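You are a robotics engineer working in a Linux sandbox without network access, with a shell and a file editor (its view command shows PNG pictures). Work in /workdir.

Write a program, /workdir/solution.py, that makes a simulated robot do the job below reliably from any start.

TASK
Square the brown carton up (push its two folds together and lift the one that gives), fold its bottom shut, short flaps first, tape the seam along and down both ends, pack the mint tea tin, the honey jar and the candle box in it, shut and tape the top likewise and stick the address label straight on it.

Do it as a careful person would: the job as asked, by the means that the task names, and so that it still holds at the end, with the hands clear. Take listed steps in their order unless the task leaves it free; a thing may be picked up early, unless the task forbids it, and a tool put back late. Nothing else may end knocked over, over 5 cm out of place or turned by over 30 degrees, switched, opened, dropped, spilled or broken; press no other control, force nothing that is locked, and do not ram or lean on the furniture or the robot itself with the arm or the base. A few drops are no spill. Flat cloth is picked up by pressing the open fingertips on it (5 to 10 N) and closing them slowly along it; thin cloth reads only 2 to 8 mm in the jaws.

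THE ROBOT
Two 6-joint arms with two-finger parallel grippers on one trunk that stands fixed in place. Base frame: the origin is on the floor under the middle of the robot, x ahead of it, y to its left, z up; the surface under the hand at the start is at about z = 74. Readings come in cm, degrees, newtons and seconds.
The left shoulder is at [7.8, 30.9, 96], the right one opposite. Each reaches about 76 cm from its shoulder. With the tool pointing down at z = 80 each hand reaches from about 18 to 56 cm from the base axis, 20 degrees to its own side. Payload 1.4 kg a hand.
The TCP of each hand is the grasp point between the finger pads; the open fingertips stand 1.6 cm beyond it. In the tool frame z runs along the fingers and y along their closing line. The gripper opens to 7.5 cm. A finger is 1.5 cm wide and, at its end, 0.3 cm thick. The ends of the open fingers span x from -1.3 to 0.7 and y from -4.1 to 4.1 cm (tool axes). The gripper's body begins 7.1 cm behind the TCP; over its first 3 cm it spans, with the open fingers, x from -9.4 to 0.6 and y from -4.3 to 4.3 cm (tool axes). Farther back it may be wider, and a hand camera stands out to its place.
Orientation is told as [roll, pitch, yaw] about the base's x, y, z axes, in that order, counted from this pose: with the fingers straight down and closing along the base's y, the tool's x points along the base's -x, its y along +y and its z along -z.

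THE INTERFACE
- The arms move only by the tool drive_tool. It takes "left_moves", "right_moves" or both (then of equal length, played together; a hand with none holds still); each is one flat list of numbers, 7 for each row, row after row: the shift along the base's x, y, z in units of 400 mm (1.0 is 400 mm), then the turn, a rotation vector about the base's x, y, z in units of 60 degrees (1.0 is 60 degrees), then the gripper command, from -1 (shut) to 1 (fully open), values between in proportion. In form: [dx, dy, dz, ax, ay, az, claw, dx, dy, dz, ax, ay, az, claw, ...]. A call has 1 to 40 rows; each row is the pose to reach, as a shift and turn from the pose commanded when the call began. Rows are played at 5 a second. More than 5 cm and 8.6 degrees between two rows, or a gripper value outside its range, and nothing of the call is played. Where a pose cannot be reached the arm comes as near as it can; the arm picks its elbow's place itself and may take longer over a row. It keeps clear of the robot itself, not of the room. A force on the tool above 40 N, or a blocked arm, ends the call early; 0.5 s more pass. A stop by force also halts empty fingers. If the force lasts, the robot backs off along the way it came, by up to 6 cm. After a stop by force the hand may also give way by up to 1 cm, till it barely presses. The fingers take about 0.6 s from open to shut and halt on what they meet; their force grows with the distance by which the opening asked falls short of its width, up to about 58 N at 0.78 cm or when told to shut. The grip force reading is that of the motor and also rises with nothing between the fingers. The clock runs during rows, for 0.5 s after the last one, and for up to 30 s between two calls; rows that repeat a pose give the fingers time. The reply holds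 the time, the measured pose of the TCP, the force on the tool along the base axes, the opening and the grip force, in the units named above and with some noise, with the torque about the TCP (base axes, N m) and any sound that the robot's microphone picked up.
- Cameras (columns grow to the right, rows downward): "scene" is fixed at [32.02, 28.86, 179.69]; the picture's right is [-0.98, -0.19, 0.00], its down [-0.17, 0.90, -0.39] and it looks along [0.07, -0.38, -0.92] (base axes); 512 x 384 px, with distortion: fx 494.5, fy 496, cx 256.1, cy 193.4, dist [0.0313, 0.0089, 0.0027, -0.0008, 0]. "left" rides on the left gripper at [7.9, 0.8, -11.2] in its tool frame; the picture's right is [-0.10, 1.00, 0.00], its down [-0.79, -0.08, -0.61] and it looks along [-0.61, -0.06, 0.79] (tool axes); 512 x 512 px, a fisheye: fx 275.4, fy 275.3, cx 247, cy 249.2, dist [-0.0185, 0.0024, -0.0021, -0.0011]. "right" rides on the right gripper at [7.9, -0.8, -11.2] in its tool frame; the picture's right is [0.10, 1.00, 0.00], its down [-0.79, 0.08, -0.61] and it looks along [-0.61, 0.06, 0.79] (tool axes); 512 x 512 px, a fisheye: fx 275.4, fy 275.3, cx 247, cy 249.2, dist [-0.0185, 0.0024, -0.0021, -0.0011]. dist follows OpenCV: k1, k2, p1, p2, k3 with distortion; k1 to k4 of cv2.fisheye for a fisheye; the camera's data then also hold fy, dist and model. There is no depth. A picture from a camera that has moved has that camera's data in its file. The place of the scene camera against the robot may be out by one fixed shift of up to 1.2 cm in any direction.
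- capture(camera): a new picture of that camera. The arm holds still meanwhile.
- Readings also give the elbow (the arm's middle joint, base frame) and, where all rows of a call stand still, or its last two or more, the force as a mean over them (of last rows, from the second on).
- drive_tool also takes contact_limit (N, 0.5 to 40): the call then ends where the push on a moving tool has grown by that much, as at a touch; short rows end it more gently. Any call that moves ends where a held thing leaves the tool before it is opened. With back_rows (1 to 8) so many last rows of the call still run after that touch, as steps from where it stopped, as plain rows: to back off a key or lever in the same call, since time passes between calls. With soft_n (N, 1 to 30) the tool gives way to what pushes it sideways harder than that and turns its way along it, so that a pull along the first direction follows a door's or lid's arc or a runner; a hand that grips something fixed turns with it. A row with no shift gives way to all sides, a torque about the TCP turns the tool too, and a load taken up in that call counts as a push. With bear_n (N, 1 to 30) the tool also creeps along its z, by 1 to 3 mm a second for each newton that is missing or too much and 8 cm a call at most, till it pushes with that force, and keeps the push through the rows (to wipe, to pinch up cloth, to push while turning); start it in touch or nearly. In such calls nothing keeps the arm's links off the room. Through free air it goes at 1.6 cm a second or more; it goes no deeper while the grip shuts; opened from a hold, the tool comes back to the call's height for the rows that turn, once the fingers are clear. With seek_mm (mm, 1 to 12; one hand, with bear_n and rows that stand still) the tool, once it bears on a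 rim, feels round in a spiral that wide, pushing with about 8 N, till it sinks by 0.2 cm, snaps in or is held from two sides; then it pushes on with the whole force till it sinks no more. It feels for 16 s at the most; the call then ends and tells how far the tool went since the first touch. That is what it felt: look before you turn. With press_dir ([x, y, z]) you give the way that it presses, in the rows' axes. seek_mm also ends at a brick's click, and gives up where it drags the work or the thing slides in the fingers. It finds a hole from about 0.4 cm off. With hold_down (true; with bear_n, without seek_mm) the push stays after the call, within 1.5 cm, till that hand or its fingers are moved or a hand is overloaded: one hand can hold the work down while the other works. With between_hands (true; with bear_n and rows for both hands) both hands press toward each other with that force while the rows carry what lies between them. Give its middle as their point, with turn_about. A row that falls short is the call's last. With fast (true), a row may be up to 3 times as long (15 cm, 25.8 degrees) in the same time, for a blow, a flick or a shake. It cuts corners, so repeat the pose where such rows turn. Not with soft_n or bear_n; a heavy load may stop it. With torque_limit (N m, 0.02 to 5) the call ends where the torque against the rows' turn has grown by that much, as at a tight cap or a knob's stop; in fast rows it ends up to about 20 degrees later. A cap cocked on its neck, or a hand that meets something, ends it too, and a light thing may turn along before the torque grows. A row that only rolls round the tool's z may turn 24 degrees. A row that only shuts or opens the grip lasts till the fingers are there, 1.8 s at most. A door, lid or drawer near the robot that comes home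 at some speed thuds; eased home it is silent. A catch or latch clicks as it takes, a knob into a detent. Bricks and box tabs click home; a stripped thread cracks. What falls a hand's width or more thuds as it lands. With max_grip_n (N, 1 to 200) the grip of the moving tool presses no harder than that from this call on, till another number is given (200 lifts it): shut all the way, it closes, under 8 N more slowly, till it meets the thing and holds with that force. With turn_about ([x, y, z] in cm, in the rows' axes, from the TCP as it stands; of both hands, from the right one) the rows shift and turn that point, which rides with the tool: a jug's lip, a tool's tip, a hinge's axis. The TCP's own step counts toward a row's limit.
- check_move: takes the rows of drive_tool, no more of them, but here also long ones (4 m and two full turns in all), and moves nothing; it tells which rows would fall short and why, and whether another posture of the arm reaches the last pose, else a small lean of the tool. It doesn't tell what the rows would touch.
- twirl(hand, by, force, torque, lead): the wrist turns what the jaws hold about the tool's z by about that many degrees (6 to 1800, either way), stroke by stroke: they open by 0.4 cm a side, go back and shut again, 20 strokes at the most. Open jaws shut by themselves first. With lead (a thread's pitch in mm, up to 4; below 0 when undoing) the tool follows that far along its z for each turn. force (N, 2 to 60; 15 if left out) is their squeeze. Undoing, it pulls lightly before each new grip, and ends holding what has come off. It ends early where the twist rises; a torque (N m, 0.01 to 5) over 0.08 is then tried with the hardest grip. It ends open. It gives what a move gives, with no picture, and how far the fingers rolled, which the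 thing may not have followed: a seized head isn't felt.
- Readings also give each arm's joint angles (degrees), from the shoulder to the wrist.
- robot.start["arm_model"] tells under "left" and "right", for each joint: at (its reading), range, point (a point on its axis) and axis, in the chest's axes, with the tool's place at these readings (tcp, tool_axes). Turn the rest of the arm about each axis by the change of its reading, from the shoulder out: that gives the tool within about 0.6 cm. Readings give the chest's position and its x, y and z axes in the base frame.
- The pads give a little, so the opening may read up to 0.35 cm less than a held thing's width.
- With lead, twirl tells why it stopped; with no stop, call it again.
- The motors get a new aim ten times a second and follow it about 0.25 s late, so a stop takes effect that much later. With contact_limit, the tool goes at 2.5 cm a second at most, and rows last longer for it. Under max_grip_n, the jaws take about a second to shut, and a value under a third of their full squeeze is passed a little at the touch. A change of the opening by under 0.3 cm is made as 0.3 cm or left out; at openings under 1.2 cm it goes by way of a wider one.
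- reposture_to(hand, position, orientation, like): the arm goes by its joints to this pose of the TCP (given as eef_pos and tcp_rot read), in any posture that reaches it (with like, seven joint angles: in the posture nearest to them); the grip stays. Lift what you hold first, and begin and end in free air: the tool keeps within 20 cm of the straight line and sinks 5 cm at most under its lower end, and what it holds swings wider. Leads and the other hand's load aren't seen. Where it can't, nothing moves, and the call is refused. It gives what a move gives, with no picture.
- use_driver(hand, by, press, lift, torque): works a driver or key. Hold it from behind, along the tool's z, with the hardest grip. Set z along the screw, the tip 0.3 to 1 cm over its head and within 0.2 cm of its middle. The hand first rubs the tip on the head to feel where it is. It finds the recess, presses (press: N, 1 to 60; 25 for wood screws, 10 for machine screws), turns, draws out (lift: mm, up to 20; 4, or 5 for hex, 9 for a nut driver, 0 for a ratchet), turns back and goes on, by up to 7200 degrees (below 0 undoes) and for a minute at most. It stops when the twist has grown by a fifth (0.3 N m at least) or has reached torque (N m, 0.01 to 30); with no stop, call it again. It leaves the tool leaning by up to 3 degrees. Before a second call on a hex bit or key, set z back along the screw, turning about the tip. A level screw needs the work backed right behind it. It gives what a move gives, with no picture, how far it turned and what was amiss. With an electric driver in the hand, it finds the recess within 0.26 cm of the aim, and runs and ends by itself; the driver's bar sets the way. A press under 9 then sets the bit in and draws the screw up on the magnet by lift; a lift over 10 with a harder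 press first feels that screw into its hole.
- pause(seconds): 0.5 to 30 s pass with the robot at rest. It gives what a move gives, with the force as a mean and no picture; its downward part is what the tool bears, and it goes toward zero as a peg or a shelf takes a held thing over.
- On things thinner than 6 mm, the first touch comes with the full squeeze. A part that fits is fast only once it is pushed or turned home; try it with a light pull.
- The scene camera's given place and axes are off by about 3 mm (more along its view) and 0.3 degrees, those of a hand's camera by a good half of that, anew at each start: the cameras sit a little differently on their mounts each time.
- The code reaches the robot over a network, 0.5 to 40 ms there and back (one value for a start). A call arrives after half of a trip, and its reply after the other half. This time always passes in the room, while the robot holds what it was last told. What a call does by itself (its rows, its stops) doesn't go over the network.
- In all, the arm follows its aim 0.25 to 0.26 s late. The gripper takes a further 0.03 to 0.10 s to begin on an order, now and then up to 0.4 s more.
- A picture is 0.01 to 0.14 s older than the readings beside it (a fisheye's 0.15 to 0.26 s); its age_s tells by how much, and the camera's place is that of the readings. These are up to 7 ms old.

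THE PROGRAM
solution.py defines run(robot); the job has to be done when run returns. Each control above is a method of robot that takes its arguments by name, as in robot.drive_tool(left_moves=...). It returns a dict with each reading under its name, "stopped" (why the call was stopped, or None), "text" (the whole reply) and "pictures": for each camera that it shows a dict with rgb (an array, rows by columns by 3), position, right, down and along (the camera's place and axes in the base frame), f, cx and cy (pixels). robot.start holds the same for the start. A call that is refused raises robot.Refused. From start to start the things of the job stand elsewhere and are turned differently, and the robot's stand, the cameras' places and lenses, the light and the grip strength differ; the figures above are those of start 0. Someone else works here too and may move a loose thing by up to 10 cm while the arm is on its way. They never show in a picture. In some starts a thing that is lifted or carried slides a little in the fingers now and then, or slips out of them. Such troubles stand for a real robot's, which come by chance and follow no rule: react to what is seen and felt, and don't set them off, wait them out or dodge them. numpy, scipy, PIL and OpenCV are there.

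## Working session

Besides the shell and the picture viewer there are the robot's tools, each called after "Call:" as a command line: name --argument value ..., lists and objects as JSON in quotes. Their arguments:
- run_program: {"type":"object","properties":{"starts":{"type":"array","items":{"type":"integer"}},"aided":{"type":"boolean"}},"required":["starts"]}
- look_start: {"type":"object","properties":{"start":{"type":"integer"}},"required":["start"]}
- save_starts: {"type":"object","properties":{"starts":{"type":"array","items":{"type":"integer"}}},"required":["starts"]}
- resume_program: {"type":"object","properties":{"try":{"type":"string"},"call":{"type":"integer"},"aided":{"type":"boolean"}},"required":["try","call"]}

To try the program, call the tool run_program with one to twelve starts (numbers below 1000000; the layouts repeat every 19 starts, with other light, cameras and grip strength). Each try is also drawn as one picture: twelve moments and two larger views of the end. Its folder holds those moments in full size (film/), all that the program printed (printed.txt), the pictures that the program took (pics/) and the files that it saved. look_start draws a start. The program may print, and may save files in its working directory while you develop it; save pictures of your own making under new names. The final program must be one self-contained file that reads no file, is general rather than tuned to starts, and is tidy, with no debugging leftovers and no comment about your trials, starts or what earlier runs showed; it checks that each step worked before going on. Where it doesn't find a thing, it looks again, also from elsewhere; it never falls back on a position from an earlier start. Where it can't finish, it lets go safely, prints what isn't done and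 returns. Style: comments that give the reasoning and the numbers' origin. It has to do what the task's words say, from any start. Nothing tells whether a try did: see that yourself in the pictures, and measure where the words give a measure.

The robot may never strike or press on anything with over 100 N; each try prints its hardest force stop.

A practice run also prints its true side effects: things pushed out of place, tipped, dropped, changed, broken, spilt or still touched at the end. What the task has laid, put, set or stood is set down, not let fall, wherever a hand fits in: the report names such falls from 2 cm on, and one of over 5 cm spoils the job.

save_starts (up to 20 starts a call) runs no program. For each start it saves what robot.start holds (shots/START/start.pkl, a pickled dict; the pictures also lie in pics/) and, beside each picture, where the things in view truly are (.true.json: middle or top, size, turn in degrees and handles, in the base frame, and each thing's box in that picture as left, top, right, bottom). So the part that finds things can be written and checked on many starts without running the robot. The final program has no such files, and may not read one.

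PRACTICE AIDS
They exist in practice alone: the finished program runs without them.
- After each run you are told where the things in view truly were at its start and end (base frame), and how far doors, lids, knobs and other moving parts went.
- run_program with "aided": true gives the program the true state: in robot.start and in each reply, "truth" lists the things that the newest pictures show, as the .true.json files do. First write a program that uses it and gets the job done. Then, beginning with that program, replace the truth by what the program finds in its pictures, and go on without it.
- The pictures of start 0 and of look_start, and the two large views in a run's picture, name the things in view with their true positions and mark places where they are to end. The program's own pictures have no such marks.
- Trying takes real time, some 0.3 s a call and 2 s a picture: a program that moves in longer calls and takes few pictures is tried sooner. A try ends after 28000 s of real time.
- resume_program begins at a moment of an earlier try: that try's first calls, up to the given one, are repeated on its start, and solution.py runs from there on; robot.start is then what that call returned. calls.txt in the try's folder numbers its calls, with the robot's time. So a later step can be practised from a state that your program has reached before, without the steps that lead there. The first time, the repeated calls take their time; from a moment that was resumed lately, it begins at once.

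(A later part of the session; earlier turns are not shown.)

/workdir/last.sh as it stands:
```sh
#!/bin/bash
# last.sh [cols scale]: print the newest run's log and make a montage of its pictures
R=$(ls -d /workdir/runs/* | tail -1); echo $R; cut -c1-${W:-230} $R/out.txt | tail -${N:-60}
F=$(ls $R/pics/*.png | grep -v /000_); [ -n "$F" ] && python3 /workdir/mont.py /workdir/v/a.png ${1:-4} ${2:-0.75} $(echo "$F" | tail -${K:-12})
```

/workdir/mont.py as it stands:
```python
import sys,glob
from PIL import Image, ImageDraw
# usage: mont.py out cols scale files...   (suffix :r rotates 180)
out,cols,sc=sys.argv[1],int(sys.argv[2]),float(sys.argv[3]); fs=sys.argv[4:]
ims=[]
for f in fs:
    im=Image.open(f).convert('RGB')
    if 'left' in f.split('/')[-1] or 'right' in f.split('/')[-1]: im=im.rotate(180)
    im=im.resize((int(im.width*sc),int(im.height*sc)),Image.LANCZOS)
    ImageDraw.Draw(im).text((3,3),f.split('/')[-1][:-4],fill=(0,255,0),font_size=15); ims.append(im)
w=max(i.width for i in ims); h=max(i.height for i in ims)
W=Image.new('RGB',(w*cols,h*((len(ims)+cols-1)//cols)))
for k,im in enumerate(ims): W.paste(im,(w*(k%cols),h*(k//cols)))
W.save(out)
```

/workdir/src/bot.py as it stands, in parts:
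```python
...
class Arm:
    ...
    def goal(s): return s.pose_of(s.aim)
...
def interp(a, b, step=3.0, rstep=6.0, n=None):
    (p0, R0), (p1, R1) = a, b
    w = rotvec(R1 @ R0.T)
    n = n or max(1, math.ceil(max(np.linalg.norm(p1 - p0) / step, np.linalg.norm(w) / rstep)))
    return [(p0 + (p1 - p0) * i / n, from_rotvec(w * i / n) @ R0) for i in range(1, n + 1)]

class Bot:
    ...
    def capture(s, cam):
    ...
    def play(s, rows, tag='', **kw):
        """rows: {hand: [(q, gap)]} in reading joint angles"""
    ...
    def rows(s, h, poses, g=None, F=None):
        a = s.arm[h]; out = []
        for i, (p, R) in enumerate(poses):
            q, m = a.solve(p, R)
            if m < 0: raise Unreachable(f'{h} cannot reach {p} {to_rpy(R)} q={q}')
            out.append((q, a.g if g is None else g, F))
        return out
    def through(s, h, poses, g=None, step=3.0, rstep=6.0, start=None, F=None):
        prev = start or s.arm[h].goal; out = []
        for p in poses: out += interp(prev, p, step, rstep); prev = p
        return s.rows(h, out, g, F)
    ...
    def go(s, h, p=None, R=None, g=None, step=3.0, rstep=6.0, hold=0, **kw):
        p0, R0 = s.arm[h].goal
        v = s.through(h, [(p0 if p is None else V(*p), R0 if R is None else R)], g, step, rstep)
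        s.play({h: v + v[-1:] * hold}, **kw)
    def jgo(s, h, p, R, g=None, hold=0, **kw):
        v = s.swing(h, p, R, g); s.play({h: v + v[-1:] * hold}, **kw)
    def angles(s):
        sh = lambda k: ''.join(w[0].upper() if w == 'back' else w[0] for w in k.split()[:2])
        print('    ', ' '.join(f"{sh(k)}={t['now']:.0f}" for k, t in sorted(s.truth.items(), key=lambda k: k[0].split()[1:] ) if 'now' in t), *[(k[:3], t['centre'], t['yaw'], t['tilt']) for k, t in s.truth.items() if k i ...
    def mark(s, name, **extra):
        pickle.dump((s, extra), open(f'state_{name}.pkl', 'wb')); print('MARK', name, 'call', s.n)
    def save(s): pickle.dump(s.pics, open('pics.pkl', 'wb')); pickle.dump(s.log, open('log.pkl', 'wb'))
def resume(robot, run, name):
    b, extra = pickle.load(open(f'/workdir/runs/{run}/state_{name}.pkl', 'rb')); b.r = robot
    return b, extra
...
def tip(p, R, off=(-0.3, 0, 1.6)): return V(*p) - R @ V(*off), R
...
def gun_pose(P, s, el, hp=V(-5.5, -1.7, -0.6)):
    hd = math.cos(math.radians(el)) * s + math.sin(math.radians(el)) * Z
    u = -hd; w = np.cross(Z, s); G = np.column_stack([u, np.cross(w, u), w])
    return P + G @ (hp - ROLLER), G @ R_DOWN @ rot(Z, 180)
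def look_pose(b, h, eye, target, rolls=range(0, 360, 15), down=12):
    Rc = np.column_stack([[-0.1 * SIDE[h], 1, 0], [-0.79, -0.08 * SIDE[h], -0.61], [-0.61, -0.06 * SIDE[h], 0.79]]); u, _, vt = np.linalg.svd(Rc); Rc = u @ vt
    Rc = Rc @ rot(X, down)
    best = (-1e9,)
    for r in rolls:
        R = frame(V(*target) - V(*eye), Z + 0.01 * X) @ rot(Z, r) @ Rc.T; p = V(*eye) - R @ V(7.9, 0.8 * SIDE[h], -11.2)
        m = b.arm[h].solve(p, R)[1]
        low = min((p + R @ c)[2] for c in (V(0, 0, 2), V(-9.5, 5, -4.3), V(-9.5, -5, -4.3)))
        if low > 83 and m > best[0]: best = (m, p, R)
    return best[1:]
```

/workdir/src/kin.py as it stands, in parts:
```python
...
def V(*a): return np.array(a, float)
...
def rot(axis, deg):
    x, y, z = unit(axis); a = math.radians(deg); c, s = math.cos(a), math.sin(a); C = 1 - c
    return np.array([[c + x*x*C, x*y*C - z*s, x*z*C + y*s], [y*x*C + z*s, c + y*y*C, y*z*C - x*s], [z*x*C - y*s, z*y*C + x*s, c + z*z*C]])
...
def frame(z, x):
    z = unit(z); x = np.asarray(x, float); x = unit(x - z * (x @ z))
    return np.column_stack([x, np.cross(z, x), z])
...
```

Call:
resume_program --try "013_start18" --call 20 --aided true

```text
start 18: the program ran to its end; ended at 43 s after 7 calls; force stops 0; side effects: parcel gun is still touched; picture: runs/014_start18/film.png
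truly, at the start (base frame, cm): brown carton middle [40.7, -8.1, 74.2], turned -85.0 degrees; mint tea tin middle [31.5, 24.4, 78.0], turned -90.0 degrees; brown carton inside top [36.5, -8.5, 81.8], turned -85.0 degrees; honey jar middle [31.5, 17.0, 77.8], turned -90.0 degrees; candle box middle [31.5, 9.6, 77.1], turned 0.0 degrees; address label middle [49.4, 17.0, 81.5], turned -90.0 degrees; brown carton front bottom flap middle [32.1, -8.8, 74.2], turned to 0.0 degrees (shut 90.0, open 0.0); brown carton left bottom flap middle [32.2, -5.3, 74.8], turned to 0.0 degrees (shut 90.0, open 0.0); brown carton left wall middle [40.4, -4.6, 74.8], turned to 2.0 degrees (shut 90.0, open 0.0); brown carton back bottom flap middle [33.3, -23.8, 75.1], turned to 0.0 degrees (shut 90.0, open 0.0); brown carton back wall middle [41.9, -23.1, 75.1], turned to 178.0 degrees (shut 90.0, open 0.0); brown carton left top flap middle [48.7, -4.0, 74.8], turned to 0.0 degrees (shut 90.0, open 0.0); brown carton front top flap middle [49.3, -7.4, 74.2], turned to 0.0 degrees (shut 90.0, open 0.0); brown carton back top flap middle [50.5, -22.4, 75.1], turned to 0.0 degrees (shut 90.0, open 0.0); gift tray middle [31.5, 17.0, 74.7], turned -90.0 degrees; leaflet middle [69.0, -15.0, 87.3], turned -90.0 degrees
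truly, at the end (base frame, cm): mint tea tin middle [31.5, 24.4, 78.0], turned -90.0 degrees; brown carton inside top [36.5, -8.5, 81.8], turned -85.0 degrees; honey jar middle [31.5, 17.0, 77.8], turned -90.0 degrees; candle box middle [31.5, 9.6, 77.1], turned 0.0 degrees; address label middle [49.4, 17.0, 81.5], turned -90.0 degrees; red tape gun middle [47.7, -22.4, 101.8], turned -78.0 degrees; brown carton back wall middle [41.9, -23.1, 75.1], turned to 178.0 degrees (shut 90.0, open 0.0); brown carton back top flap middle [50.5, -22.4, 75.1], turned to 0.0 degrees (shut 90.0, open 0.0); brown carton front top flap middle [49.3, -7.4, 74.2], turned to 0.0 degrees (shut 90.0, open 0.0); brown carton left wall middle [40.4, -4.6, 74.8], turned to 2.0 degrees (shut 90.0, open 0.0); brown carton back bottom flap middle [33.3, -23.8, 75.1], turned to 0.0 degrees (shut 90.0, open 0.0); brown carton left top flap middle [48.7, -4.0, 74.8], turned to 0.0 degrees (shut 90.0, open 0.0); brown carton front bottom flap middle [32.1, -8.8, 74.2], turned to 0.0 degrees (shut 90.0, open 0.0); brown carton left bottom flap middle [32.2, -5.3, 74.8], turned to 0.0 degrees (shut 90.0, open 0.0); leaflet middle [69.0, -15.0, 87.3], turned -90.0 degrees; label feeder middle [52.0, 17.0, 77.7], turned -90.0 degrees
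truly, parts that move: brown carton front bottom flap turns from 90 (shut) to 0 (open) degrees: 0 at the start, 0 to 0 on the way, 0 at the end; brown carton left bottom flap turns from 90 (shut) to 0 (open) degrees: 0 at the start, 0 to 0 on the way, 0 at the end; brown carton left wall turns from 90 (shut) to 0 (open) degrees: 2 at the start, 2 to 2 on the way, 2 at the end; brown carton back bottom flap turns from 90 (shut) to 0 (open) degrees: 0 at the start, 0 to 0 on the way, 0 at the end; brown carton back wall turns from 90 (shut) to 0 (open) degrees: 178 at the start, 178 to 178 on the way, 178 at the end; brown carton left top flap turns from 90 (shut) to 0 (open) degrees: 0 at the start, 0 to 0 on the way, 0 at the end; brown carton front top flap turns from 90 (shut) to 0 (open) degrees: 0 at the start, 0 to 0 on the way, 0 at the end; brown carton back top flap turns from 90 (shut) to 0 (open) degrees: 0 at the start, 0 to 0 on the way, 0 at the end
EXC
wall 21
```

```bash
cd /workdir && ./last.sh 4 0.7 | sed 's/[lfBr][btw]=-\?[0-9]* //g'
```

```text
/workdir/runs/014_start18
[21]  r 39.0 -56.2 98.3 e 0.3 -1.1 -0.4 r -2 1 -1 F -2 5 -5 gap 2.17
[22]  r 47.4 -19.5 108.4 e -0.0 -0.0 -1.0 r 0 3 -0 F 5 -1 -3 gap 2.17
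[ 0.02  0.45 -0.02  1.89  0.38  0.44]
[23]  l 42.1 -14.7 92.9 e -0.6 -0.2 -0.5 r 1 1 -1 F -3 4 1
[25]  l 44.7 -17.0 91.6 e 0.1 0.3 -0.3 r 1 -1 -0 F -4 4 1
     ('red', [47.7, -22.4, 101.8], -78.0, 86)
Traceback (most recent call last):
  File "solution.py", line 6, in run
    try: exp.run(robot)
         ~~~~~~~^^^^^^^
  File "/workdir/src/exp.py", line 12, in run
    b.jgo('left', *look_pose(b, 'left', (30, -6, 90), P + s * 6))
    ~~~~~^^^^^^^^^^^^^^^^^^^^^^^^^^^^^^^^^^^^^^^^^^^^^^^^^^^^^^^^
TypeError: Bot.jgo() missing 2 required positional arguments: 'p' and 'R'
```

View /workdir/v/a.png

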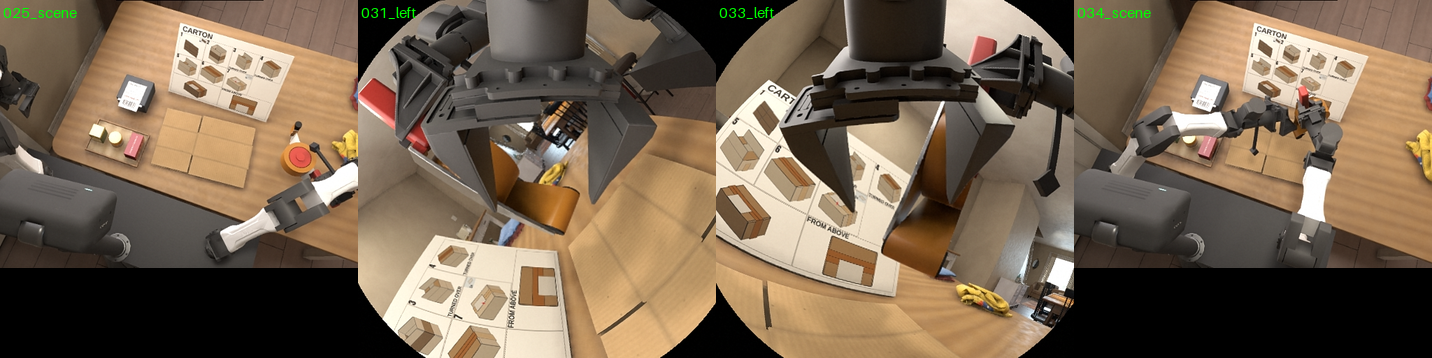

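```bash
cd /workdir && cat > t.py <<'E'
import sys,json,glob,pickle; sys.path.insert(0,'src')
from bot import *
from cam import *
a=cv2.imread('runs/014_start18/pics/031_left.png')[200:380,150:370]; b=cv2.imread('runs/014_start18/pics/033_left.png')[240:420,180:400]
c=cv2.imread('runs/013_start18/pics/002_right.png')[170:260,240:350]
d=cv2.imread('runs/013_start18/pics/024_scene.png')[160:250,370:480]
r=lambda x: cv2.resize(x,(660,540),interpolation=cv2.INTER_CUBIC)
cv2.imwrite('v/a.png',np.vstack([np.hstack([r(a),r(b)]),np.hstack([r(c),r(d)])]))
E
python3 t.py
```

```text
(no output)
```

View /workdir/v/a.png

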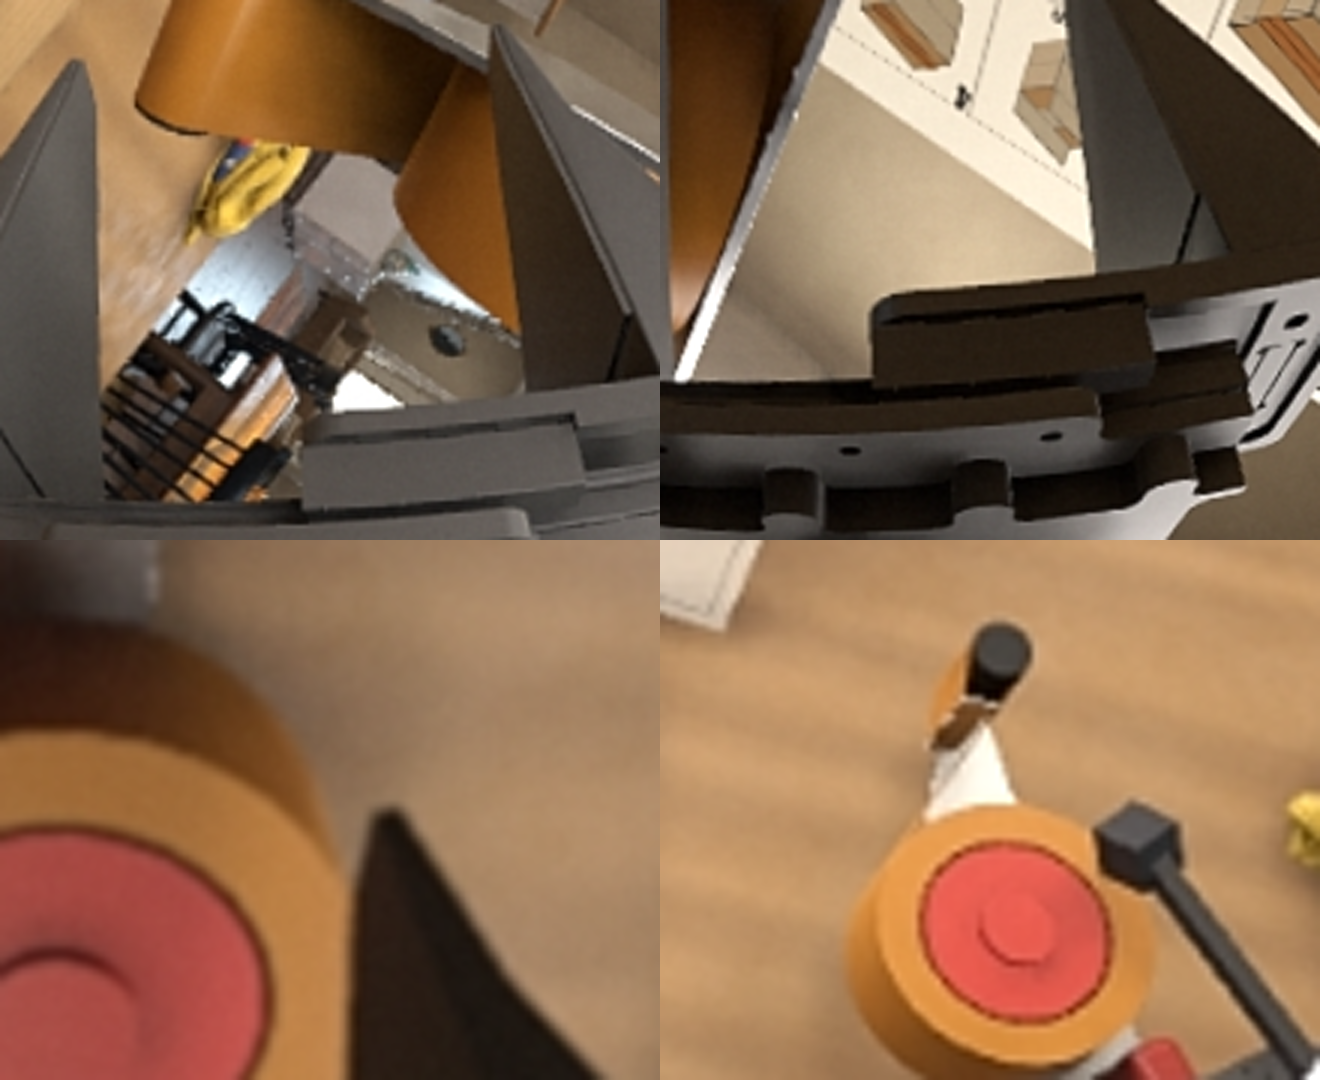

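```bash
cd /workdir && sed -i 's/if low > 83 and/if low > 81 and/' src/bot.py && cat > src/exp.py <<'E'
from bot import *
def run(robot):
    b, _ = resume(robot, '013_start18', 'lift')
    try:
        a = b.arm['right']; a.load = (4.2, V(8.5, 0, 0))
        s = rot(Z, 130) @ X; P = V(47, -22, 76.5)
        b.go('right', a.goal[0] + Z * 8)
        b.jgo('right', *gun_pose(P + Z * 8, s, 80), hold=2); print(a.q - a.aim)
        b.jgo('left', *look_pose(b, 'left', (33, 0, 92), P + s * 4, down=25))
        b.go('right', *gun_pose(P + Z * 2, s, 80), hold=1); b.capture('left'); b.mark('over')
        for F in (0, 3, 6):
            b.play({'right': b.through('right', [gun_pose(P, s, 80)], F=-Z * F, step=0.5)}); b.angles()
        b.capture('left')
        for d in (4, 8, 12):
            b.play({'right': b.through('right', [gun_pose(P + s * d, s, 80)], F=-Z * 6, step=0.7)}); b.angles(); b.capture('left')
        b.mark('drag')
        b.go('right', *gun_pose(P + s * 12 + Z * 5, s, 80), step=1); b.capture('left'); b.capture('scene'); b.angles()
    finally: b.save()
E
```

```text
(no output)
```

Call:
resume_program --try "013_start18" --call 20 --aided true

```text
start 18: the program ran to its end; ended at 47 s after 12 calls; force stops 0; side effects: parcel gun is still touched; picture: runs/015_start18/film.png
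truly, at the start (base frame, cm): brown carton middle [40.7, -8.1, 74.2], turned -85.0 degrees; mint tea tin middle [31.5, 24.4, 78.0], turned -90.0 degrees; brown carton inside top [36.5, -8.5, 81.8], turned -85.0 degrees; honey jar middle [31.5, 17.0, 77.8], turned -90.0 degrees; candle box middle [31.5, 9.6, 77.1], turned 0.0 degrees; address label middle [49.4, 17.0, 81.5], turned -90.0 degrees; brown carton front bottom flap middle [32.1, -8.8, 74.2], turned to 0.0 degrees (shut 90.0, open 0.0); brown carton left bottom flap middle [32.2, -5.3, 74.8], turned to 0.0 degrees (shut 90.0, open 0.0); brown carton left wall middle [40.4, -4.6, 74.8], turned to 2.0 degrees (shut 90.0, open 0.0); brown carton back bottom flap middle [33.3, -23.8, 75.1], turned to 0.0 degrees (shut 90.0, open 0.0); brown carton back wall middle [41.9, -23.1, 75.1], turned to 178.0 degrees (shut 90.0, open 0.0); brown carton left top flap middle [48.7, -4.0, 74.8], turned to 0.0 degrees (shut 90.0, open 0.0); brown carton front top flap middle [49.3, -7.4, 74.2], turned to 0.0 degrees (shut 90.0, open 0.0); brown carton back top flap middle [50.5, -22.4, 75.1], turned to 0.0 degrees (shut 90.0, open 0.0); gift tray middle [31.5, 17.0, 74.7], turned -90.0 degrees; leaflet middle [69.0, -15.0, 87.3], turned -90.0 degrees
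truly, at the end (base frame, cm): mint tea tin middle [31.5, 24.4, 78.0], turned -90.0 degrees; brown carton inside top [36.5, -8.5, 81.8], turned -85.0 degrees; honey jar middle [31.5, 17.0, 77.8], turned -90.0 degrees; candle box middle [31.5, 9.6, 77.1], turned 0.0 degrees; address label middle [49.4, 17.0, 81.5], turned -90.0 degrees; red tape gun middle [43.3, -19.9, 91.3], turned -52.0 degrees; brown carton front bottom flap middle [32.1, -8.8, 74.2], turned to -0.0 degrees (shut 90.0, open 0.0); brown carton left bottom flap middle [32.2, -5.3, 74.8], turned to 0.0 degrees (shut 90.0, open 0.0); brown carton left wall middle [40.4, -4.6, 74.8], turned to 2.0 degrees (shut 90.0, open 0.0); brown carton back bottom flap middle [33.3, -23.8, 75.1], turned to 0.0 degrees (shut 90.0, open 0.0); brown carton back wall middle [41.9, -23.1, 75.1], turned to 178.0 degrees (shut 90.0, open 0.0); brown carton front top flap middle [49.3, -7.4, 74.2], turned to 0.0 degrees (shut 90.0, open 0.0); brown carton left top flap middle [48.7, -4.0, 74.8], turned to 0.0 degrees (shut 90.0, open 0.0); brown carton back top flap middle [50.5, -22.4, 75.1], turned to 0.4 degrees (shut 90.0, open 0.0); leaflet middle [69.0, -15.0, 87.3], turned -90.0 degrees; gift tray middle [31.5, 17.0, 74.7], turned -90.0 degrees
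truly, parts that move: brown carton front bottom flap turns from 90 (shut) to 0 (open) degrees: 0 at the start, 0 to 0 on the way, -0 at the end; brown carton left bottom flap turns from 90 (shut) to 0 (open) degrees: 0 at the start, 0 to 0 on the way, 0 at the end; brown carton left wall turns from 90 (shut) to 0 (open) degrees: 2 at the start, 2 to 2 on the way, 2 at the end; brown carton back bottom flap turns from 90 (shut) to 0 (open) degrees: 0 at the start, 0 to 0 on the way, 0 at the end; brown carton back wall turns from 90 (shut) to 0 (open) degrees: 178 at the start, 178 to 178 on the way, 178 at the end; brown carton left top flap turns from 90 (shut) to 0 (open) degrees: 0 at the start, 0 to 0 on the way, 0 at the end; brown carton front top flap turns from 90 (shut) to 0 (open) degrees: 0 at the start, 0 to 0 on the way, 0 at the end; brown carton back top flap turns from 90 (shut) to 0 (open) degrees: 0 at the start, 0 to 0.4 on the way, 0.4 at the end
EXC
wall 25
```

```bash
cd /workdir && ./last.sh 4 0.7 | sed 's/[lfBr][btw]=-\?[0-9]* //g'
```

```text
/workdir/runs/015_start18
[21]  r 39.0 -56.2 98.3 e 0.4 -1.0 -0.3 r -2 0 -1 F -2 5 -6 gap 2.17
[22]  r 47.4 -21.5 104.4 e 0.1 -0.0 -0.3 r 1 1 0 F 5 -1 -4 gap 2.17
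[-0.24  0.63 -0.27  0.35 -0.31  0.72]
[23]  l 36.3 -12.7 87.8 e -0.6 0.1 -0.3 r 1 1 -0 F -1 0 2
[24]  r 47.4 -21.5 98.4 e -0.2 0.1 -0.6 r 0 2 0 F 1 -0 -2 gap 2.17
MARK over call 25
[26]  r 47.4 -21.5 96.4 e 0.0 0.1 0.3 r 0 -0 0 F -0 -1 1 gap 2.17
     ('red', [48.2, -24.2, 91.2], -47.0, 91)
[27]  r 47.4 -21.5 96.4 e -0.0 0.1 0.2 r 0 -0 0 F 0 -1 3 gap 2.17
     ('red', [48.3, -24.2, 91.1], -46.0, 91)
[28]  r 47.4 -21.5 96.4 e -0.1 0.1 0.1 r 0 -0 0 F -1 1 3 gap 2.17
     ('red', [48.3, -24.1, 91.2], -45.0, 91)
[30]  r 44.8 -18.5 96.4 e 0.3 -0.2 0.2 r -1 -1 -1 F 4 -1 -2 gap 2.17
     ('red', [45.5, -21.6, 91.3], -48.0, 91)
[32]  r 42.2 -15.4 96.4 e 1.1 -1.4 0.2 r -1 -1 -3 F 6 -4 -0 gap 2.17
   !! None ['right hand out of reach, approached as far as the arm can: row 6 (row 6: the arm would meet the other arm; short by 0.5 cm and 0.0 degrees)']
Traceback (most recent call last):
  File "solution.py", line 6, in run
    try: exp.run(robot)
         ~~~~~~~^^^^^^^
  File "/workdir/src/exp.py", line 15, in run
    b.play({'right': b.through('right', [gun_pose(P + s * d, s, 80)], F=-Z * 6, step=0.7)}); b.angles(); b.capture('left')
    ~~~~~~^^^^^^^^^^^^^^^^^^^^^^^^^^^^^^^^^^^^^^^^^^^^^^^^^^^^^^^^^^^^^^^^^^^^^^^^^^^^^^^^^
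  File "/workdir/src/bot.py", line 100, in play
    raise Stopped(s.last['stopped'] or 'out of reach')
bot.Stopped: out of reach
```

View /workdir/v/a.png

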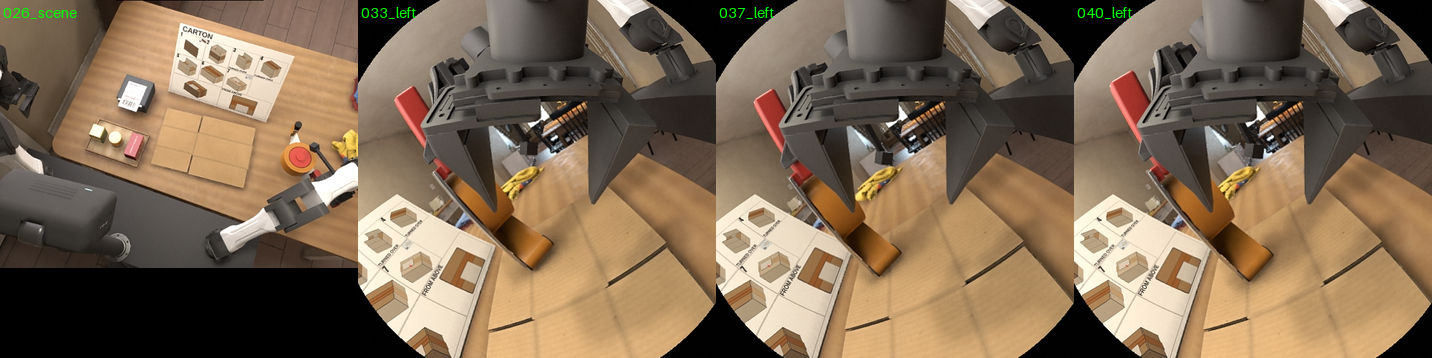

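```bash
cd /workdir && cat > src/exp.py <<'E'
from bot import *
def run(robot):
    b, _ = resume(robot, '015_start18', 'over')
    try:
        a = b.arm['right']
        s = rot(Z, 130) @ X; P = V(47, -22, 76.5)
        b.go('left', b.arm['left'].goal[0] + V(-2, 16, 4))
        for F in (0, 6):
            b.play({'right': b.through('right', [gun_pose(P, s, 80)], F=-Z * F, step=0.5)}); b.angles()
        for d in (4, 8, 12):
            b.play({'right': b.through('right', [gun_pose(P + s * d, s, 80)], F=-Z * 6, step=0.7)}); b.angles()
        b.capture('left'); b.capture('scene'); b.mark('drag')
        b.go('right', *gun_pose(P + s * 12 + Z * 5, s, 80), step=1); b.capture('left'); b.capture('scene'); b.angles()
        b.go('right', *gun_pose(P + s * 12 + Z * 12, s, 80), step=1); b.capture('left'); b.capture('scene'); b.angles()
    finally: b.save()
E
```

```text
(no output)
```

Call:
resume_program --try "015_start18" --call 25 --aided true

```text
start 18: the program ran to its end; ended at 54 s after 14 calls; force stops 0; side effects: parcel gun is still touched; picture: runs/016_start18/film.png
truly, at the start (base frame, cm): brown carton middle [40.7, -8.1, 74.2], turned -85.0 degrees; mint tea tin middle [31.5, 24.4, 78.0], turned -90.0 degrees; brown carton inside top [36.5, -8.5, 81.8], turned -85.0 degrees; honey jar middle [31.5, 17.0, 77.8], turned -90.0 degrees; candle box middle [31.5, 9.6, 77.1], turned 0.0 degrees; address label middle [49.4, 17.0, 81.5], turned -90.0 degrees; brown carton front bottom flap middle [32.1, -8.8, 74.2], turned to 0.0 degrees (shut 90.0, open 0.0); brown carton left bottom flap middle [32.2, -5.3, 74.8], turned to 0.0 degrees (shut 90.0, open 0.0); brown carton left wall middle [40.4, -4.6, 74.8], turned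 to 2.0 degrees (shut 90.0, open 0.0); brown carton back bottom flap middle [33.3, -23.8, 75.1], turned to 0.0 degrees (shut 90.0, open 0.0); brown carton back wall middle [41.9, -23.1, 75.1], turned to 178.0 degrees (shut 90.0, open 0.0); brown carton left top flap middle [48.7, -4.0, 74.8], turned to 0.0 degrees (shut 90.0, open 0.0); brown carton front top flap middle [49.3, -7.4, 74.2], turned to 0.0 degrees (shut 90.0, open 0.0); brown carton back top flap middle [50.5, -22.4, 75.1], turned to 0.0 degrees (shut 90.0, open 0.0); gift tray middle [31.5, 17.0, 74.7], turned -90.0 degrees; leaflet middle [69.0, -15.0, 87.3], turned -90.0 degrees
truly, at the end (base frame, cm): brown carton middle [40.7, -8.1, 74.2], turned -85.0 degrees; mint tea tin middle [31.5, 24.4, 78.0], turned -90.0 degrees; brown carton inside top [36.5, -8.5, 81.8], turned -85.0 degrees; honey jar middle [31.5, 17.0, 77.8], turned -90.0 degrees; candle box middle [31.5, 9.6, 77.1], turned 0.0 degrees; address label middle [49.4, 17.0, 81.5], turned -90.0 degrees; red tape gun middle [40.4, -14.8, 103.2], turned -58.0 degrees; brown carton left bottom flap middle [32.2, -5.3, 74.8], turned to 0.0 degrees (shut 90.0, open 0.0); brown carton left wall middle [40.4, -4.6, 74.8], turned to 2.0 degrees (shut 90.0, open 0.0); brown carton front bottom flap middle [32.1, -8.8, 74.2], turned to 0.0 degrees (shut 90.0, open 0.0); gift tray middle [31.5, 17.0, 74.7], turned -90.0 degrees; brown carton left top flap middle [48.7, -4.0, 74.8], turned to 0.0 degrees (shut 90.0, open 0.0); brown carton front top flap middle [49.3, -7.4, 74.2], turned to 0.0 degrees (shut 90.0, open 0.0); label feeder middle [52.0, 17.0, 77.7], turned -90.0 degrees; brown carton back bottom flap middle [33.3, -23.8, 75.1],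 turned to 0.0 degrees (shut 90.0, open 0.0); brown carton back wall middle [41.9, -23.1, 75.1], turned to 178.0 degrees (shut 90.0, open 0.0)
truly, parts that move: brown carton front bottom flap turns from 90 (shut) to 0 (open) degrees: 0 at the start, 0 to 0 on the way, 0 at the end; brown carton left bottom flap turns from 90 (shut) to 0 (open) degrees: 0 at the start, 0 to 0 on the way, 0 at the end; brown carton left wall turns from 90 (shut) to 0 (open) degrees: 2 at the start, 2 to 2 on the way, 2 at the end; brown carton back bottom flap turns from 90 (shut) to 0 (open) degrees: 0 at the start, 0 to 0 on the way, 0 at the end; brown carton back wall turns from 90 (shut) to 0 (open) degrees: 178 at the start, 178 to 178 on the way, 178 at the end; brown carton left top flap turns from 90 (shut) to 0 (open) degrees: 0 at the start, 0 to 0 on the way, 0 at the end; brown carton front top flap turns from 90 (shut) to 0 (open) degrees: 0 at the start, 0 to 0 on the way, 0 at the end; brown carton back top flap turns from 90 (shut) to 0 (open) degrees: 0 at the start, 0 to 0 on the way, 0 at the end
wall 18
```

```bash
cd /workdir && K=6 ./last.sh 3 0.9 | sed 's/[lfBr][btw]=-\?[0-9]* //g'
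```

```text
/workdir/runs/016_start18
[26]  l 34.3 3.3 91.8 e 0.2 0.2 0.2 r -0 -0 1 F 2 -3 -0
[27]  r 47.4 -21.5 96.4 e -0.0 0.1 0.3 r 0 -0 0 F 0 -2 2 gap 2.17
     ('red', [48.0, -24.3, 91.3], -60.0, 88)
[28]  r 47.4 -21.5 96.4 e -0.1 0.1 0.0 r 0 0 0 F 1 -0 4 gap 2.17
     ('red', [48.0, -24.3, 91.2], -60.0, 88)
[29]  r 44.8 -18.5 96.4 e 0.3 -0.3 0.1 r -1 -1 -1 F 3 -2 1 gap 2.17
     ('red', [45.3, -21.8, 91.3], -61.0, 88)
[30]  r 42.2 -15.4 96.4 e 0.2 -0.2 0.1 r -1 -1 -0 F 4 -1 -2 gap 2.17
     ('red', [42.3, -18.6, 91.4], -61.0, 88)
[31]  r 39.7 -12.3 96.4 e 0.1 -0.3 0.1 r -1 -1 -0 F 3 -1 2 gap 2.17
     ('red', [39.6, -15.6, 91.4], -61.0, 88)
MARK drag call 33
[34]  r 39.7 -12.3 101.4 e 0.2 -0.0 0.5 r 0 -1 -0 F 2 -1 -8 gap 2.17
     ('bro', [40.7, -8.1, 74.2], -85.0, 0) ('red', [39.7, -15.2, 96.4], -58.0, 89)
[37]  r 39.7 -12.3 108.4 e 0.1 0.2 0.4 r -0 -2 -0 F -0 2 -7 gap 2.17
     ('bro', [40.7, -8.1, 74.2], -85.0, 0) ('red', [40.4, -14.8, 103.2], -58.0, 89)
```

View /workdir/v/a.png

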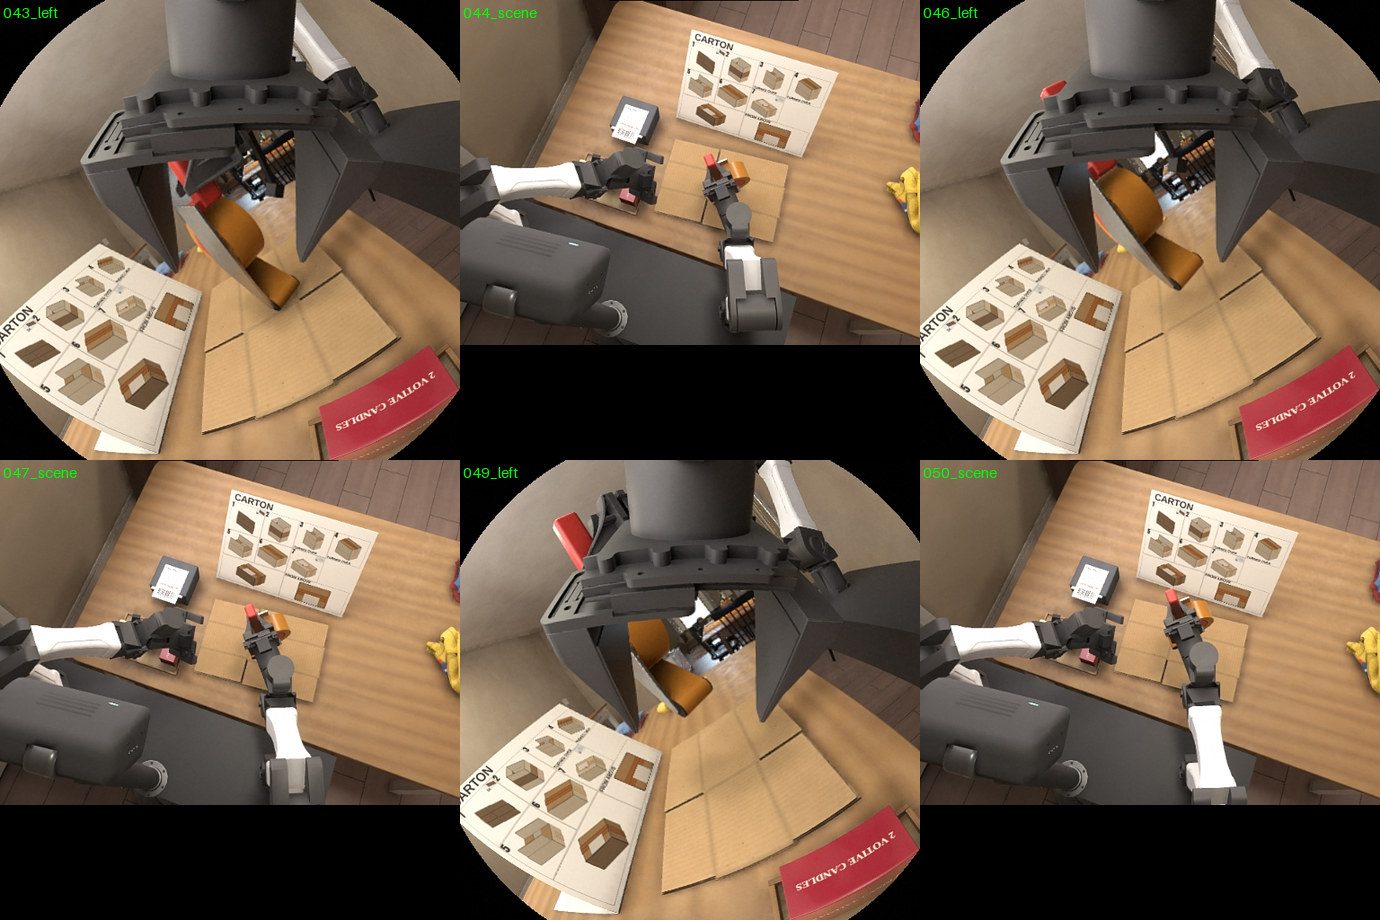

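```bash
cd /workdir && cat > src/exp.py <<'E'
from bot import *
def run(robot):
    b, _ = resume(robot, '016_start18', 'drag')
    try:
        a = b.arm['right']
        s = rot(Z, 130) @ X; P = V(47, -22, 76.5)
        def mv(d, el, F, z=0): b.play({'right': b.through('right', [gun_pose(P + s * d + Z * z, s, el)], F=-Z * F, step=0.7, rstep=3)}, tag=(d, el, F)); b.angles()
        mv(12, 80, 15); mv(4, 80, 15); mv(12, 80, 15); b.capture('left')
        mv(12, 62, 10); mv(5, 62, 10); mv(12, 62, 10); b.capture('left')
        mv(12, 103, 10); mv(5, 103, 10); mv(12, 103, 10); b.capture('left')
        mv(12, 80, 0, 6); b.capture('left')
    finally: b.save()
E
```

```text
(no output)
```

Call:
resume_program --try "016_start18" --call 33 --aided true

```text
start 18: the program ran to its end; ended at 79 s after 14 calls; force stops 0; side effects: parcel gun is still touched; picture: runs/017_start18/film.png
truly, at the start (base frame, cm): brown carton middle [40.7, -8.1, 74.2], turned -85.0 degrees; mint tea tin middle [31.5, 24.4, 78.0], turned -90.0 degrees; brown carton inside top [36.5, -8.5, 81.8], turned -85.0 degrees; honey jar middle [31.5, 17.0, 77.8], turned -90.0 degrees; candle box middle [31.5, 9.6, 77.1], turned 0.0 degrees; address label middle [49.4, 17.0, 81.5], turned -90.0 degrees; brown carton front bottom flap middle [32.1, -8.8, 74.2], turned to 0.0 degrees (shut 90.0, open 0.0); brown carton left bottom flap middle [32.2, -5.3, 74.8], turned to 0.0 degrees (shut 90.0, open 0.0); brown carton left wall middle [40.4, -4.6, 74.8], turned to 2.0 degrees (shut 90.0, open 0.0); brown carton back bottom flap middle [33.3, -23.8, 75.1], turned to 0.0 degrees (shut 90.0, open 0.0); brown carton back wall middle [41.9, -23.1, 75.1], turned to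 178.0 degrees (shut 90.0, open 0.0); brown carton left top flap middle [48.7, -4.0, 74.8], turned to 0.0 degrees (shut 90.0, open 0.0); brown carton front top flap middle [49.3, -7.4, 74.2], turned to 0.0 degrees (shut 90.0, open 0.0); brown carton back top flap middle [50.5, -22.4, 75.1], turned to 0.0 degrees (shut 90.0, open 0.0); gift tray middle [31.5, 17.0, 74.7], turned -90.0 degrees; leaflet middle [69.0, -15.0, 87.3], turned -90.0 degrees
truly, at the end (base frame, cm): brown carton middle [40.7, -8.1, 74.2], turned -85.0 degrees; mint tea tin middle [31.5, 24.4, 78.0], turned -90.0 degrees; brown carton inside top [36.5, -8.5, 81.8], turned -85.0 degrees; honey jar middle [31.5, 17.0, 77.8], turned -90.0 degrees; candle box middle [31.5, 9.6, 77.1], turned 0.0 degrees; address label middle [49.4, 17.0, 81.5], turned -90.0 degrees; red tape gun middle [39.4, -15.1, 97.0], turned -64.0 degrees; brown carton left bottom flap middle [32.2, -5.3, 74.8], turned to 0.0 degrees (shut 90.0, open 0.0); brown carton left wall middle [40.4, -4.6, 74.8], turned to 2.0 degrees (shut 90.0, open 0.0); brown carton front bottom flap middle [32.1, -8.8, 74.2], turned to 0.0 degrees (shut 90.0, open 0.0); gift tray middle [31.5, 17.0, 74.7], turned -90.0 degrees; brown carton left top flap middle [48.7, -4.0, 74.8], turned to 0.0 degrees (shut 90.0, open 0.0); brown carton front top flap middle [49.3, -7.4, 74.2], turned to 0.0 degrees (shut 90.0, open 0.0); label feeder middle [52.0, 17.0, 77.7], turned -90.0 degrees; brown carton back wall middle [41.9, -23.1, 75.1], turned to 178.0 degrees (shut 90.0, open 0.0); brown carton back bottom flap middle [33.3, -23.8, 75.1], turned to 0.0 degrees (shut 90.0, open 0.0)
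truly, parts that move: brown carton front bottom flap turns from 90 (shut) to 0 (open) degrees: 0 at the start, 0 to 0 on the way, 0 at the end; brown carton left bottom flap turns from 90 (shut) to 0 (open) degrees: 0 at the start, 0 to 0 on the way, 0 at the end; brown carton left wall turns from 90 (shut) to 0 (open) degrees: 2 at the start, 2 to 2 on the way, 2 at the end; brown carton back bottom flap turns from 90 (shut) to 0 (open) degrees: 0 at the start, 0 to 0 on the way, 0 at the end; brown carton back wall turns from 90 (shut) to 0 (open) degrees: 178 at the start, 178 to 178 on the way, 178 at the end; brown carton left top flap turns from 90 (shut) to 0 (open) degrees: 0 at the start, 0 to 0 on the way, 0 at the end; brown carton front top flap turns from 90 (shut) to 0 (open) degrees: 0 at the start, 0 to 0 on the way, 0 at the end; brown carton back top flap turns from 90 (shut) to 0 (open) degrees: 0 at the start, 0 to 0 on the way, 0 at the end
wall 41
```

```bash
cd /workdir && K=4 ./last.sh 4 0.8 | sed 's/[lfBr][btw]=-\?[0-9]* //g'
```

```text
/workdir/runs/017_start18
[34] (12, 80, 15) r 39.7 -12.3 96.4 e -0.4 -0.3 -0.6 r -1 1 -0 F -4 -2 13 gap 2.17
     ('red', [39.2, -15.7, 91.4], -64.0, 88)
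[35] (4, 80, 15) r 44.8 -18.5 96.4 e -0.4 0.7 -0.4 r 1 2 2 F -4 1 12 gap 2.17
     ('red', [44.8, -20.3, 91.3], -63.0, 88)
[36] (12, 80, 15) r 39.7 -12.3 96.4 e 0.2 -0.7 -0.5 r -2 -1 -1 F 3 -1 7 gap 2.17
     ('red', [39.9, -16.5, 91.4], -62.0, 88)
[38] (12, 62, 10) r 35.7 -7.6 95.4 e -0.2 0.1 -0.5 r -2 -0 1 F 1 1 5 gap 2.17
     ('bro', [40.7, -8.1, 74.2], -85.0, 0) ('red', [37.2, -11.8, 91.2], -55.0, 87)
[39] (5, 62, 10) r 40.2 -13.0 95.4 e -0.2 0.1 -0.5 r -3 -1 1 F -4 1 4 gap 2.17
     ('bro', [40.7, -8.1, 74.2], -85.0, 0) ('red', [41.1, -16.9, 91.2], -56.0, 87)
[40] (12, 62, 10) r 35.7 -7.6 95.4 e 0.2 -0.6 -0.9 r -6 -1 -1 F 1 -3 4 gap 2.17
     ('bro', [40.7, -8.1, 74.2], -85.0, 0) ('red', [37.5, -12.9, 91.0], -59.0, 86)
[42] (12, 103, 10) r 44.7 -18.3 94.9 e -0.1 0.0 -0.6 r 2 4 -1 F -1 1 4 gap 2.17
     ('bro', [40.7, -8.1, 74.2], -85.0, 0) ('red', [43.7, -19.0, 88.5], 139.0, 87)
[43] (5, 103, 10) r 49.2 -23.7 94.9 e -1.9 1.5 -2.7 r 7 13 2 F -4 3 6 gap 2.2
     ('bro', [40.7, -8.1, 74.2], -85.0, 0) ('red', [45.5, -21.6, 86.6], 135.0, 89)
[44] (12, 103, 10) r 44.7 -18.3 94.9 e -0.0 -0.8 -0.7 r 3 4 -2 F 2 -6 6 gap 2.17
     ('bro', [40.7, -8.1, 74.2], -85.0, 0) ('red', [43.6, -20.1, 88.4], 137.0, 87)
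[46] (12, 80, 0) r 39.7 -12.3 102.4 e -0.0 -0.0 0.1 r 1 0 -0 F 2 -1 -9 gap 2.17
     ('bro', [40.7, -8.1, 74.2], -85.0, 0) ('red', [39.4, -15.0, 97.1], -64.0, 88)
```

View /workdir/v/a.png

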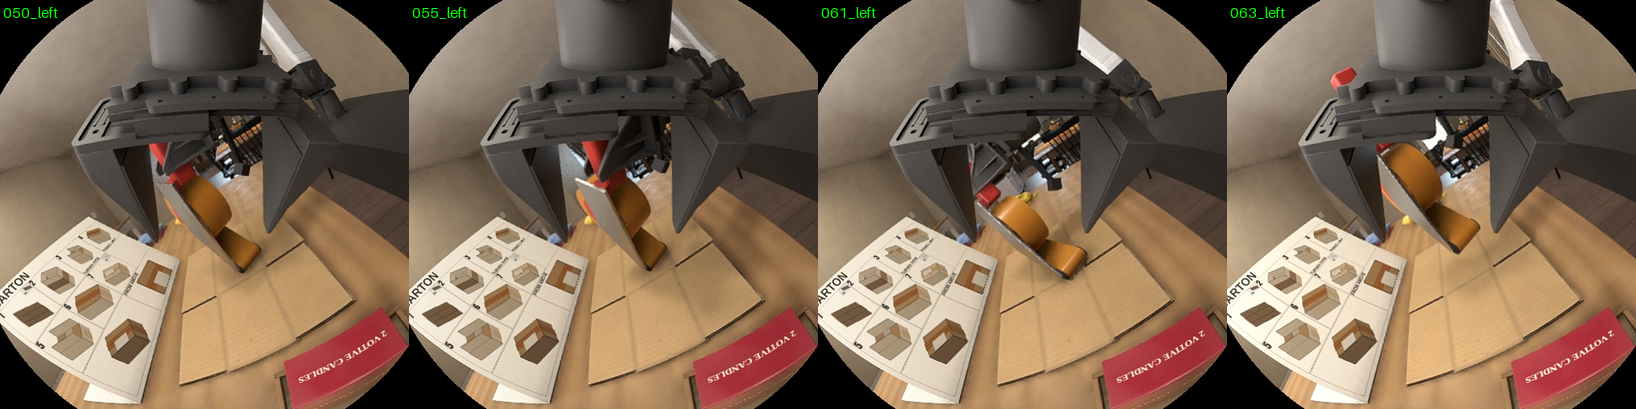

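```bash
cd /workdir && cat > src/exp.py <<'E'
from bot import *
def run(robot):
    b, _ = resume(robot, '010_start18', 'sq90')
    try:
        b.capture('scene')
        for k, t in b.truth.items():
            if 'wall' in k or 'flap' in k or 'carton' in k or 'inside' in k: print(k, {a: v for a, v in t.items() if a not in ('name', 'box', 'moves', 'shut_open')})
        C = V(41.9, -11.0, 74); ex = rot(Z, -82) @ X; ey = np.cross(Z, ex)
        W = lambda u, v, z: C + ex * u + ey * v + Z * z
        g = 4.0
        def notch(th, out=0):
            c, s = math.cos(math.radians(th)), math.sin(math.radians(th))
            RR = rot(ey, 90 - th / 2) @ frame(-Z, -ey)
            K = W(11.2 + 15 * c, 0, 0.5 + 15 * s)
            return tip(K + RR[:, 2] * (g / 2 / math.tan(math.radians(th / 2)) - out), RR)
        def arc(a, c, F=2.5):
            b.play({'right': b.through('right', [notch(t) for t in np.linspace(a, c, 1 + int(abs(a - c) / 3))], step=1.5, F=-Z * F)}, tag=c); b.angles()
        p0, R0 = b.arm['right'].goal; p1, R1 = notch(88)
        ps = interp((p0, R0), (p1, R1), n=8)
        b.play({'right': [b.rows('right', [p], g=g * (i + 1) / 8)[0] for i, p in enumerate(ps)]}); b.angles()
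        arc(88, 90); b.capture('right')
        p, R = b.arm['left'].goal
        b.play({'left': b.through('left', [(p - ex * 2 + Z * 2, R), (p - ex * 6 + Z * 18, R), (V(36, 22, 98), R)])}); b.angles(); b.mark('notch')
        for m in (108, 114, 120):
            arc(90, m); arc(m, 90)
            b.go('right', *notch(90, 5)); b.angles()
            if m == 114: b.mark('sq')
            th = b.truth['left wall']['now'] if 'left wall' in b.truth else 180 - b.truth['back wall']['now']
            b.play({'right': b.through('right', [notch(th, 5), notch(th)])}); arc(th, 90.1)
        b.capture('scene'); b.angles()
    finally: b.save()
E
```

```text
(no output)
```

Call:
resume_program --try "010_start18" --call 29 --aided true

```text
start 18: the program ran to its end; ended at 42 s after 8 calls; force stops 0; side effects: none; picture: runs/018_start18/film.png
truly, at the start (base frame, cm): brown carton middle [40.7, -8.1, 74.2], turned -85.0 degrees; mint tea tin middle [31.5, 24.4, 78.0], turned -90.0 degrees; brown carton inside top [36.5, -8.5, 81.8], turned -85.0 degrees; honey jar middle [31.5, 17.0, 77.8], turned -90.0 degrees; candle box middle [31.5, 9.6, 77.1], turned 0.0 degrees; address label middle [49.4, 17.0, 81.5], turned -90.0 degrees; brown carton front bottom flap middle [32.1, -8.8, 74.2], turned to 0.0 degrees (shut 90.0, open 0.0); brown carton left bottom flap middle [32.2, -5.3, 74.8], turned to 0.0 degrees (shut 90.0, open 0.0); brown carton left wall middle [40.4, -4.6, 74.8], turned to 2.0 degrees (shut 90.0, open 0.0); brown carton back bottom flap middle [33.3, -23.8, 75.1], turned to 0.0 degrees (shut 90.0, open 0.0); brown carton back wall middle [41.9, -23.1, 75.1], turned to 178.0 degrees (shut 90.0, open 0.0); brown carton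 left top flap middle [48.7, -4.0, 74.8], turned to 0.0 degrees (shut 90.0, open 0.0); brown carton front top flap middle [49.3, -7.4, 74.2], turned to 0.0 degrees (shut 90.0, open 0.0); brown carton back top flap middle [50.5, -22.4, 75.1], turned to 0.0 degrees (shut 90.0, open 0.0); gift tray middle [31.5, 17.0, 74.7], turned -90.0 degrees; leaflet middle [69.0, -15.0, 87.3], turned -90.0 degrees
truly, at the end (base frame, cm): brown carton middle [35.3, -0.3, 77.5], turned -80.0 degrees; mint tea tin middle [31.5, 24.4, 78.0], turned -90.0 degrees; brown carton inside top [31.6, -3.3, 84.8], turned -80.0 degrees; honey jar middle [31.5, 17.0, 77.8], turned -90.0 degrees; candle box middle [31.5, 9.6, 77.1], turned 0.0 degrees; address label middle [49.4, 17.0, 81.5], turned -90.0 degrees; brown carton back wall middle [37.9, -14.6, 81.9], turned to 146.7 degrees (shut 90.0, open 0.0); brown carton back top flap middle [46.4, -13.1, 81.9], turned to 0.0 degrees (shut 90.0, open 0.0); brown carton right wall middle [38.5, -17.9, 76.2], turned to 33.3 degrees (shut 90.0, open 0.0); brown carton back bottom flap middle [29.4, -16.2, 81.9], turned to 0.1 degrees (shut 90.0, open 0.0); brown carton right top flap middle [46.6, -16.4, 76.2], turned to -0.1 degrees (shut 90.0, open 0.0); brown carton right bottom flap middle [30.4, -19.3, 76.2], turned to 0.2 degrees (shut 90.0, open 0.0); brown carton left top flap middle [42.9, 4.3, 83.1], turned to 1.2 degrees (shut 90.0, open 0.0); brown carton left wall middle [34.8, 2.9, 83.2], turned to 33.3 degrees (shut 90.0, open 0.0); gift tray middle [31.5, 17.0, 74.7], turned -90.0 degrees; label feeder middle [52.0, 17.0, 77.7], turned -90.0 degrees
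truly, parts that move: brown carton front bottom flap turns from 90 (shut) to 0 (open) degrees: 0 at the start, 0 to 0.1 on the way, 0.1 at the end; brown carton left bottom flap turns from 90 (shut) to 0 (open) degrees: 0 at the start, 0 to 0.1 on the way, 0.1 at the end; brown carton left wall turns from 90 (shut) to 0 (open) degrees: 2 at the start, 2 to 92 on the way, 33.3 at the end; brown carton back bottom flap turns from 90 (shut) to 0 (open) degrees: 0 at the start, 0 to 0.1 on the way, 0.1 at the end; brown carton back wall turns from 90 (shut) to 0 (open) degrees: 178 at the start, 88 to 178 on the way, 146.7 at the end; brown carton left top flap turns from 90 (shut) to 0 (open) degrees: 0 at the start, 0 to 6.9 on the way, 1.2 at the end; brown carton front top flap turns from 90 (shut) to 0 (open) degrees: 0 at the start, 0 to 0 on the way, 0 at the end; brown carton back top flap turns from 90 (shut) to 0 (open) degrees: 0 at the start, 0 to 0 on the way, 0 at the end
EXC
wall 14
```

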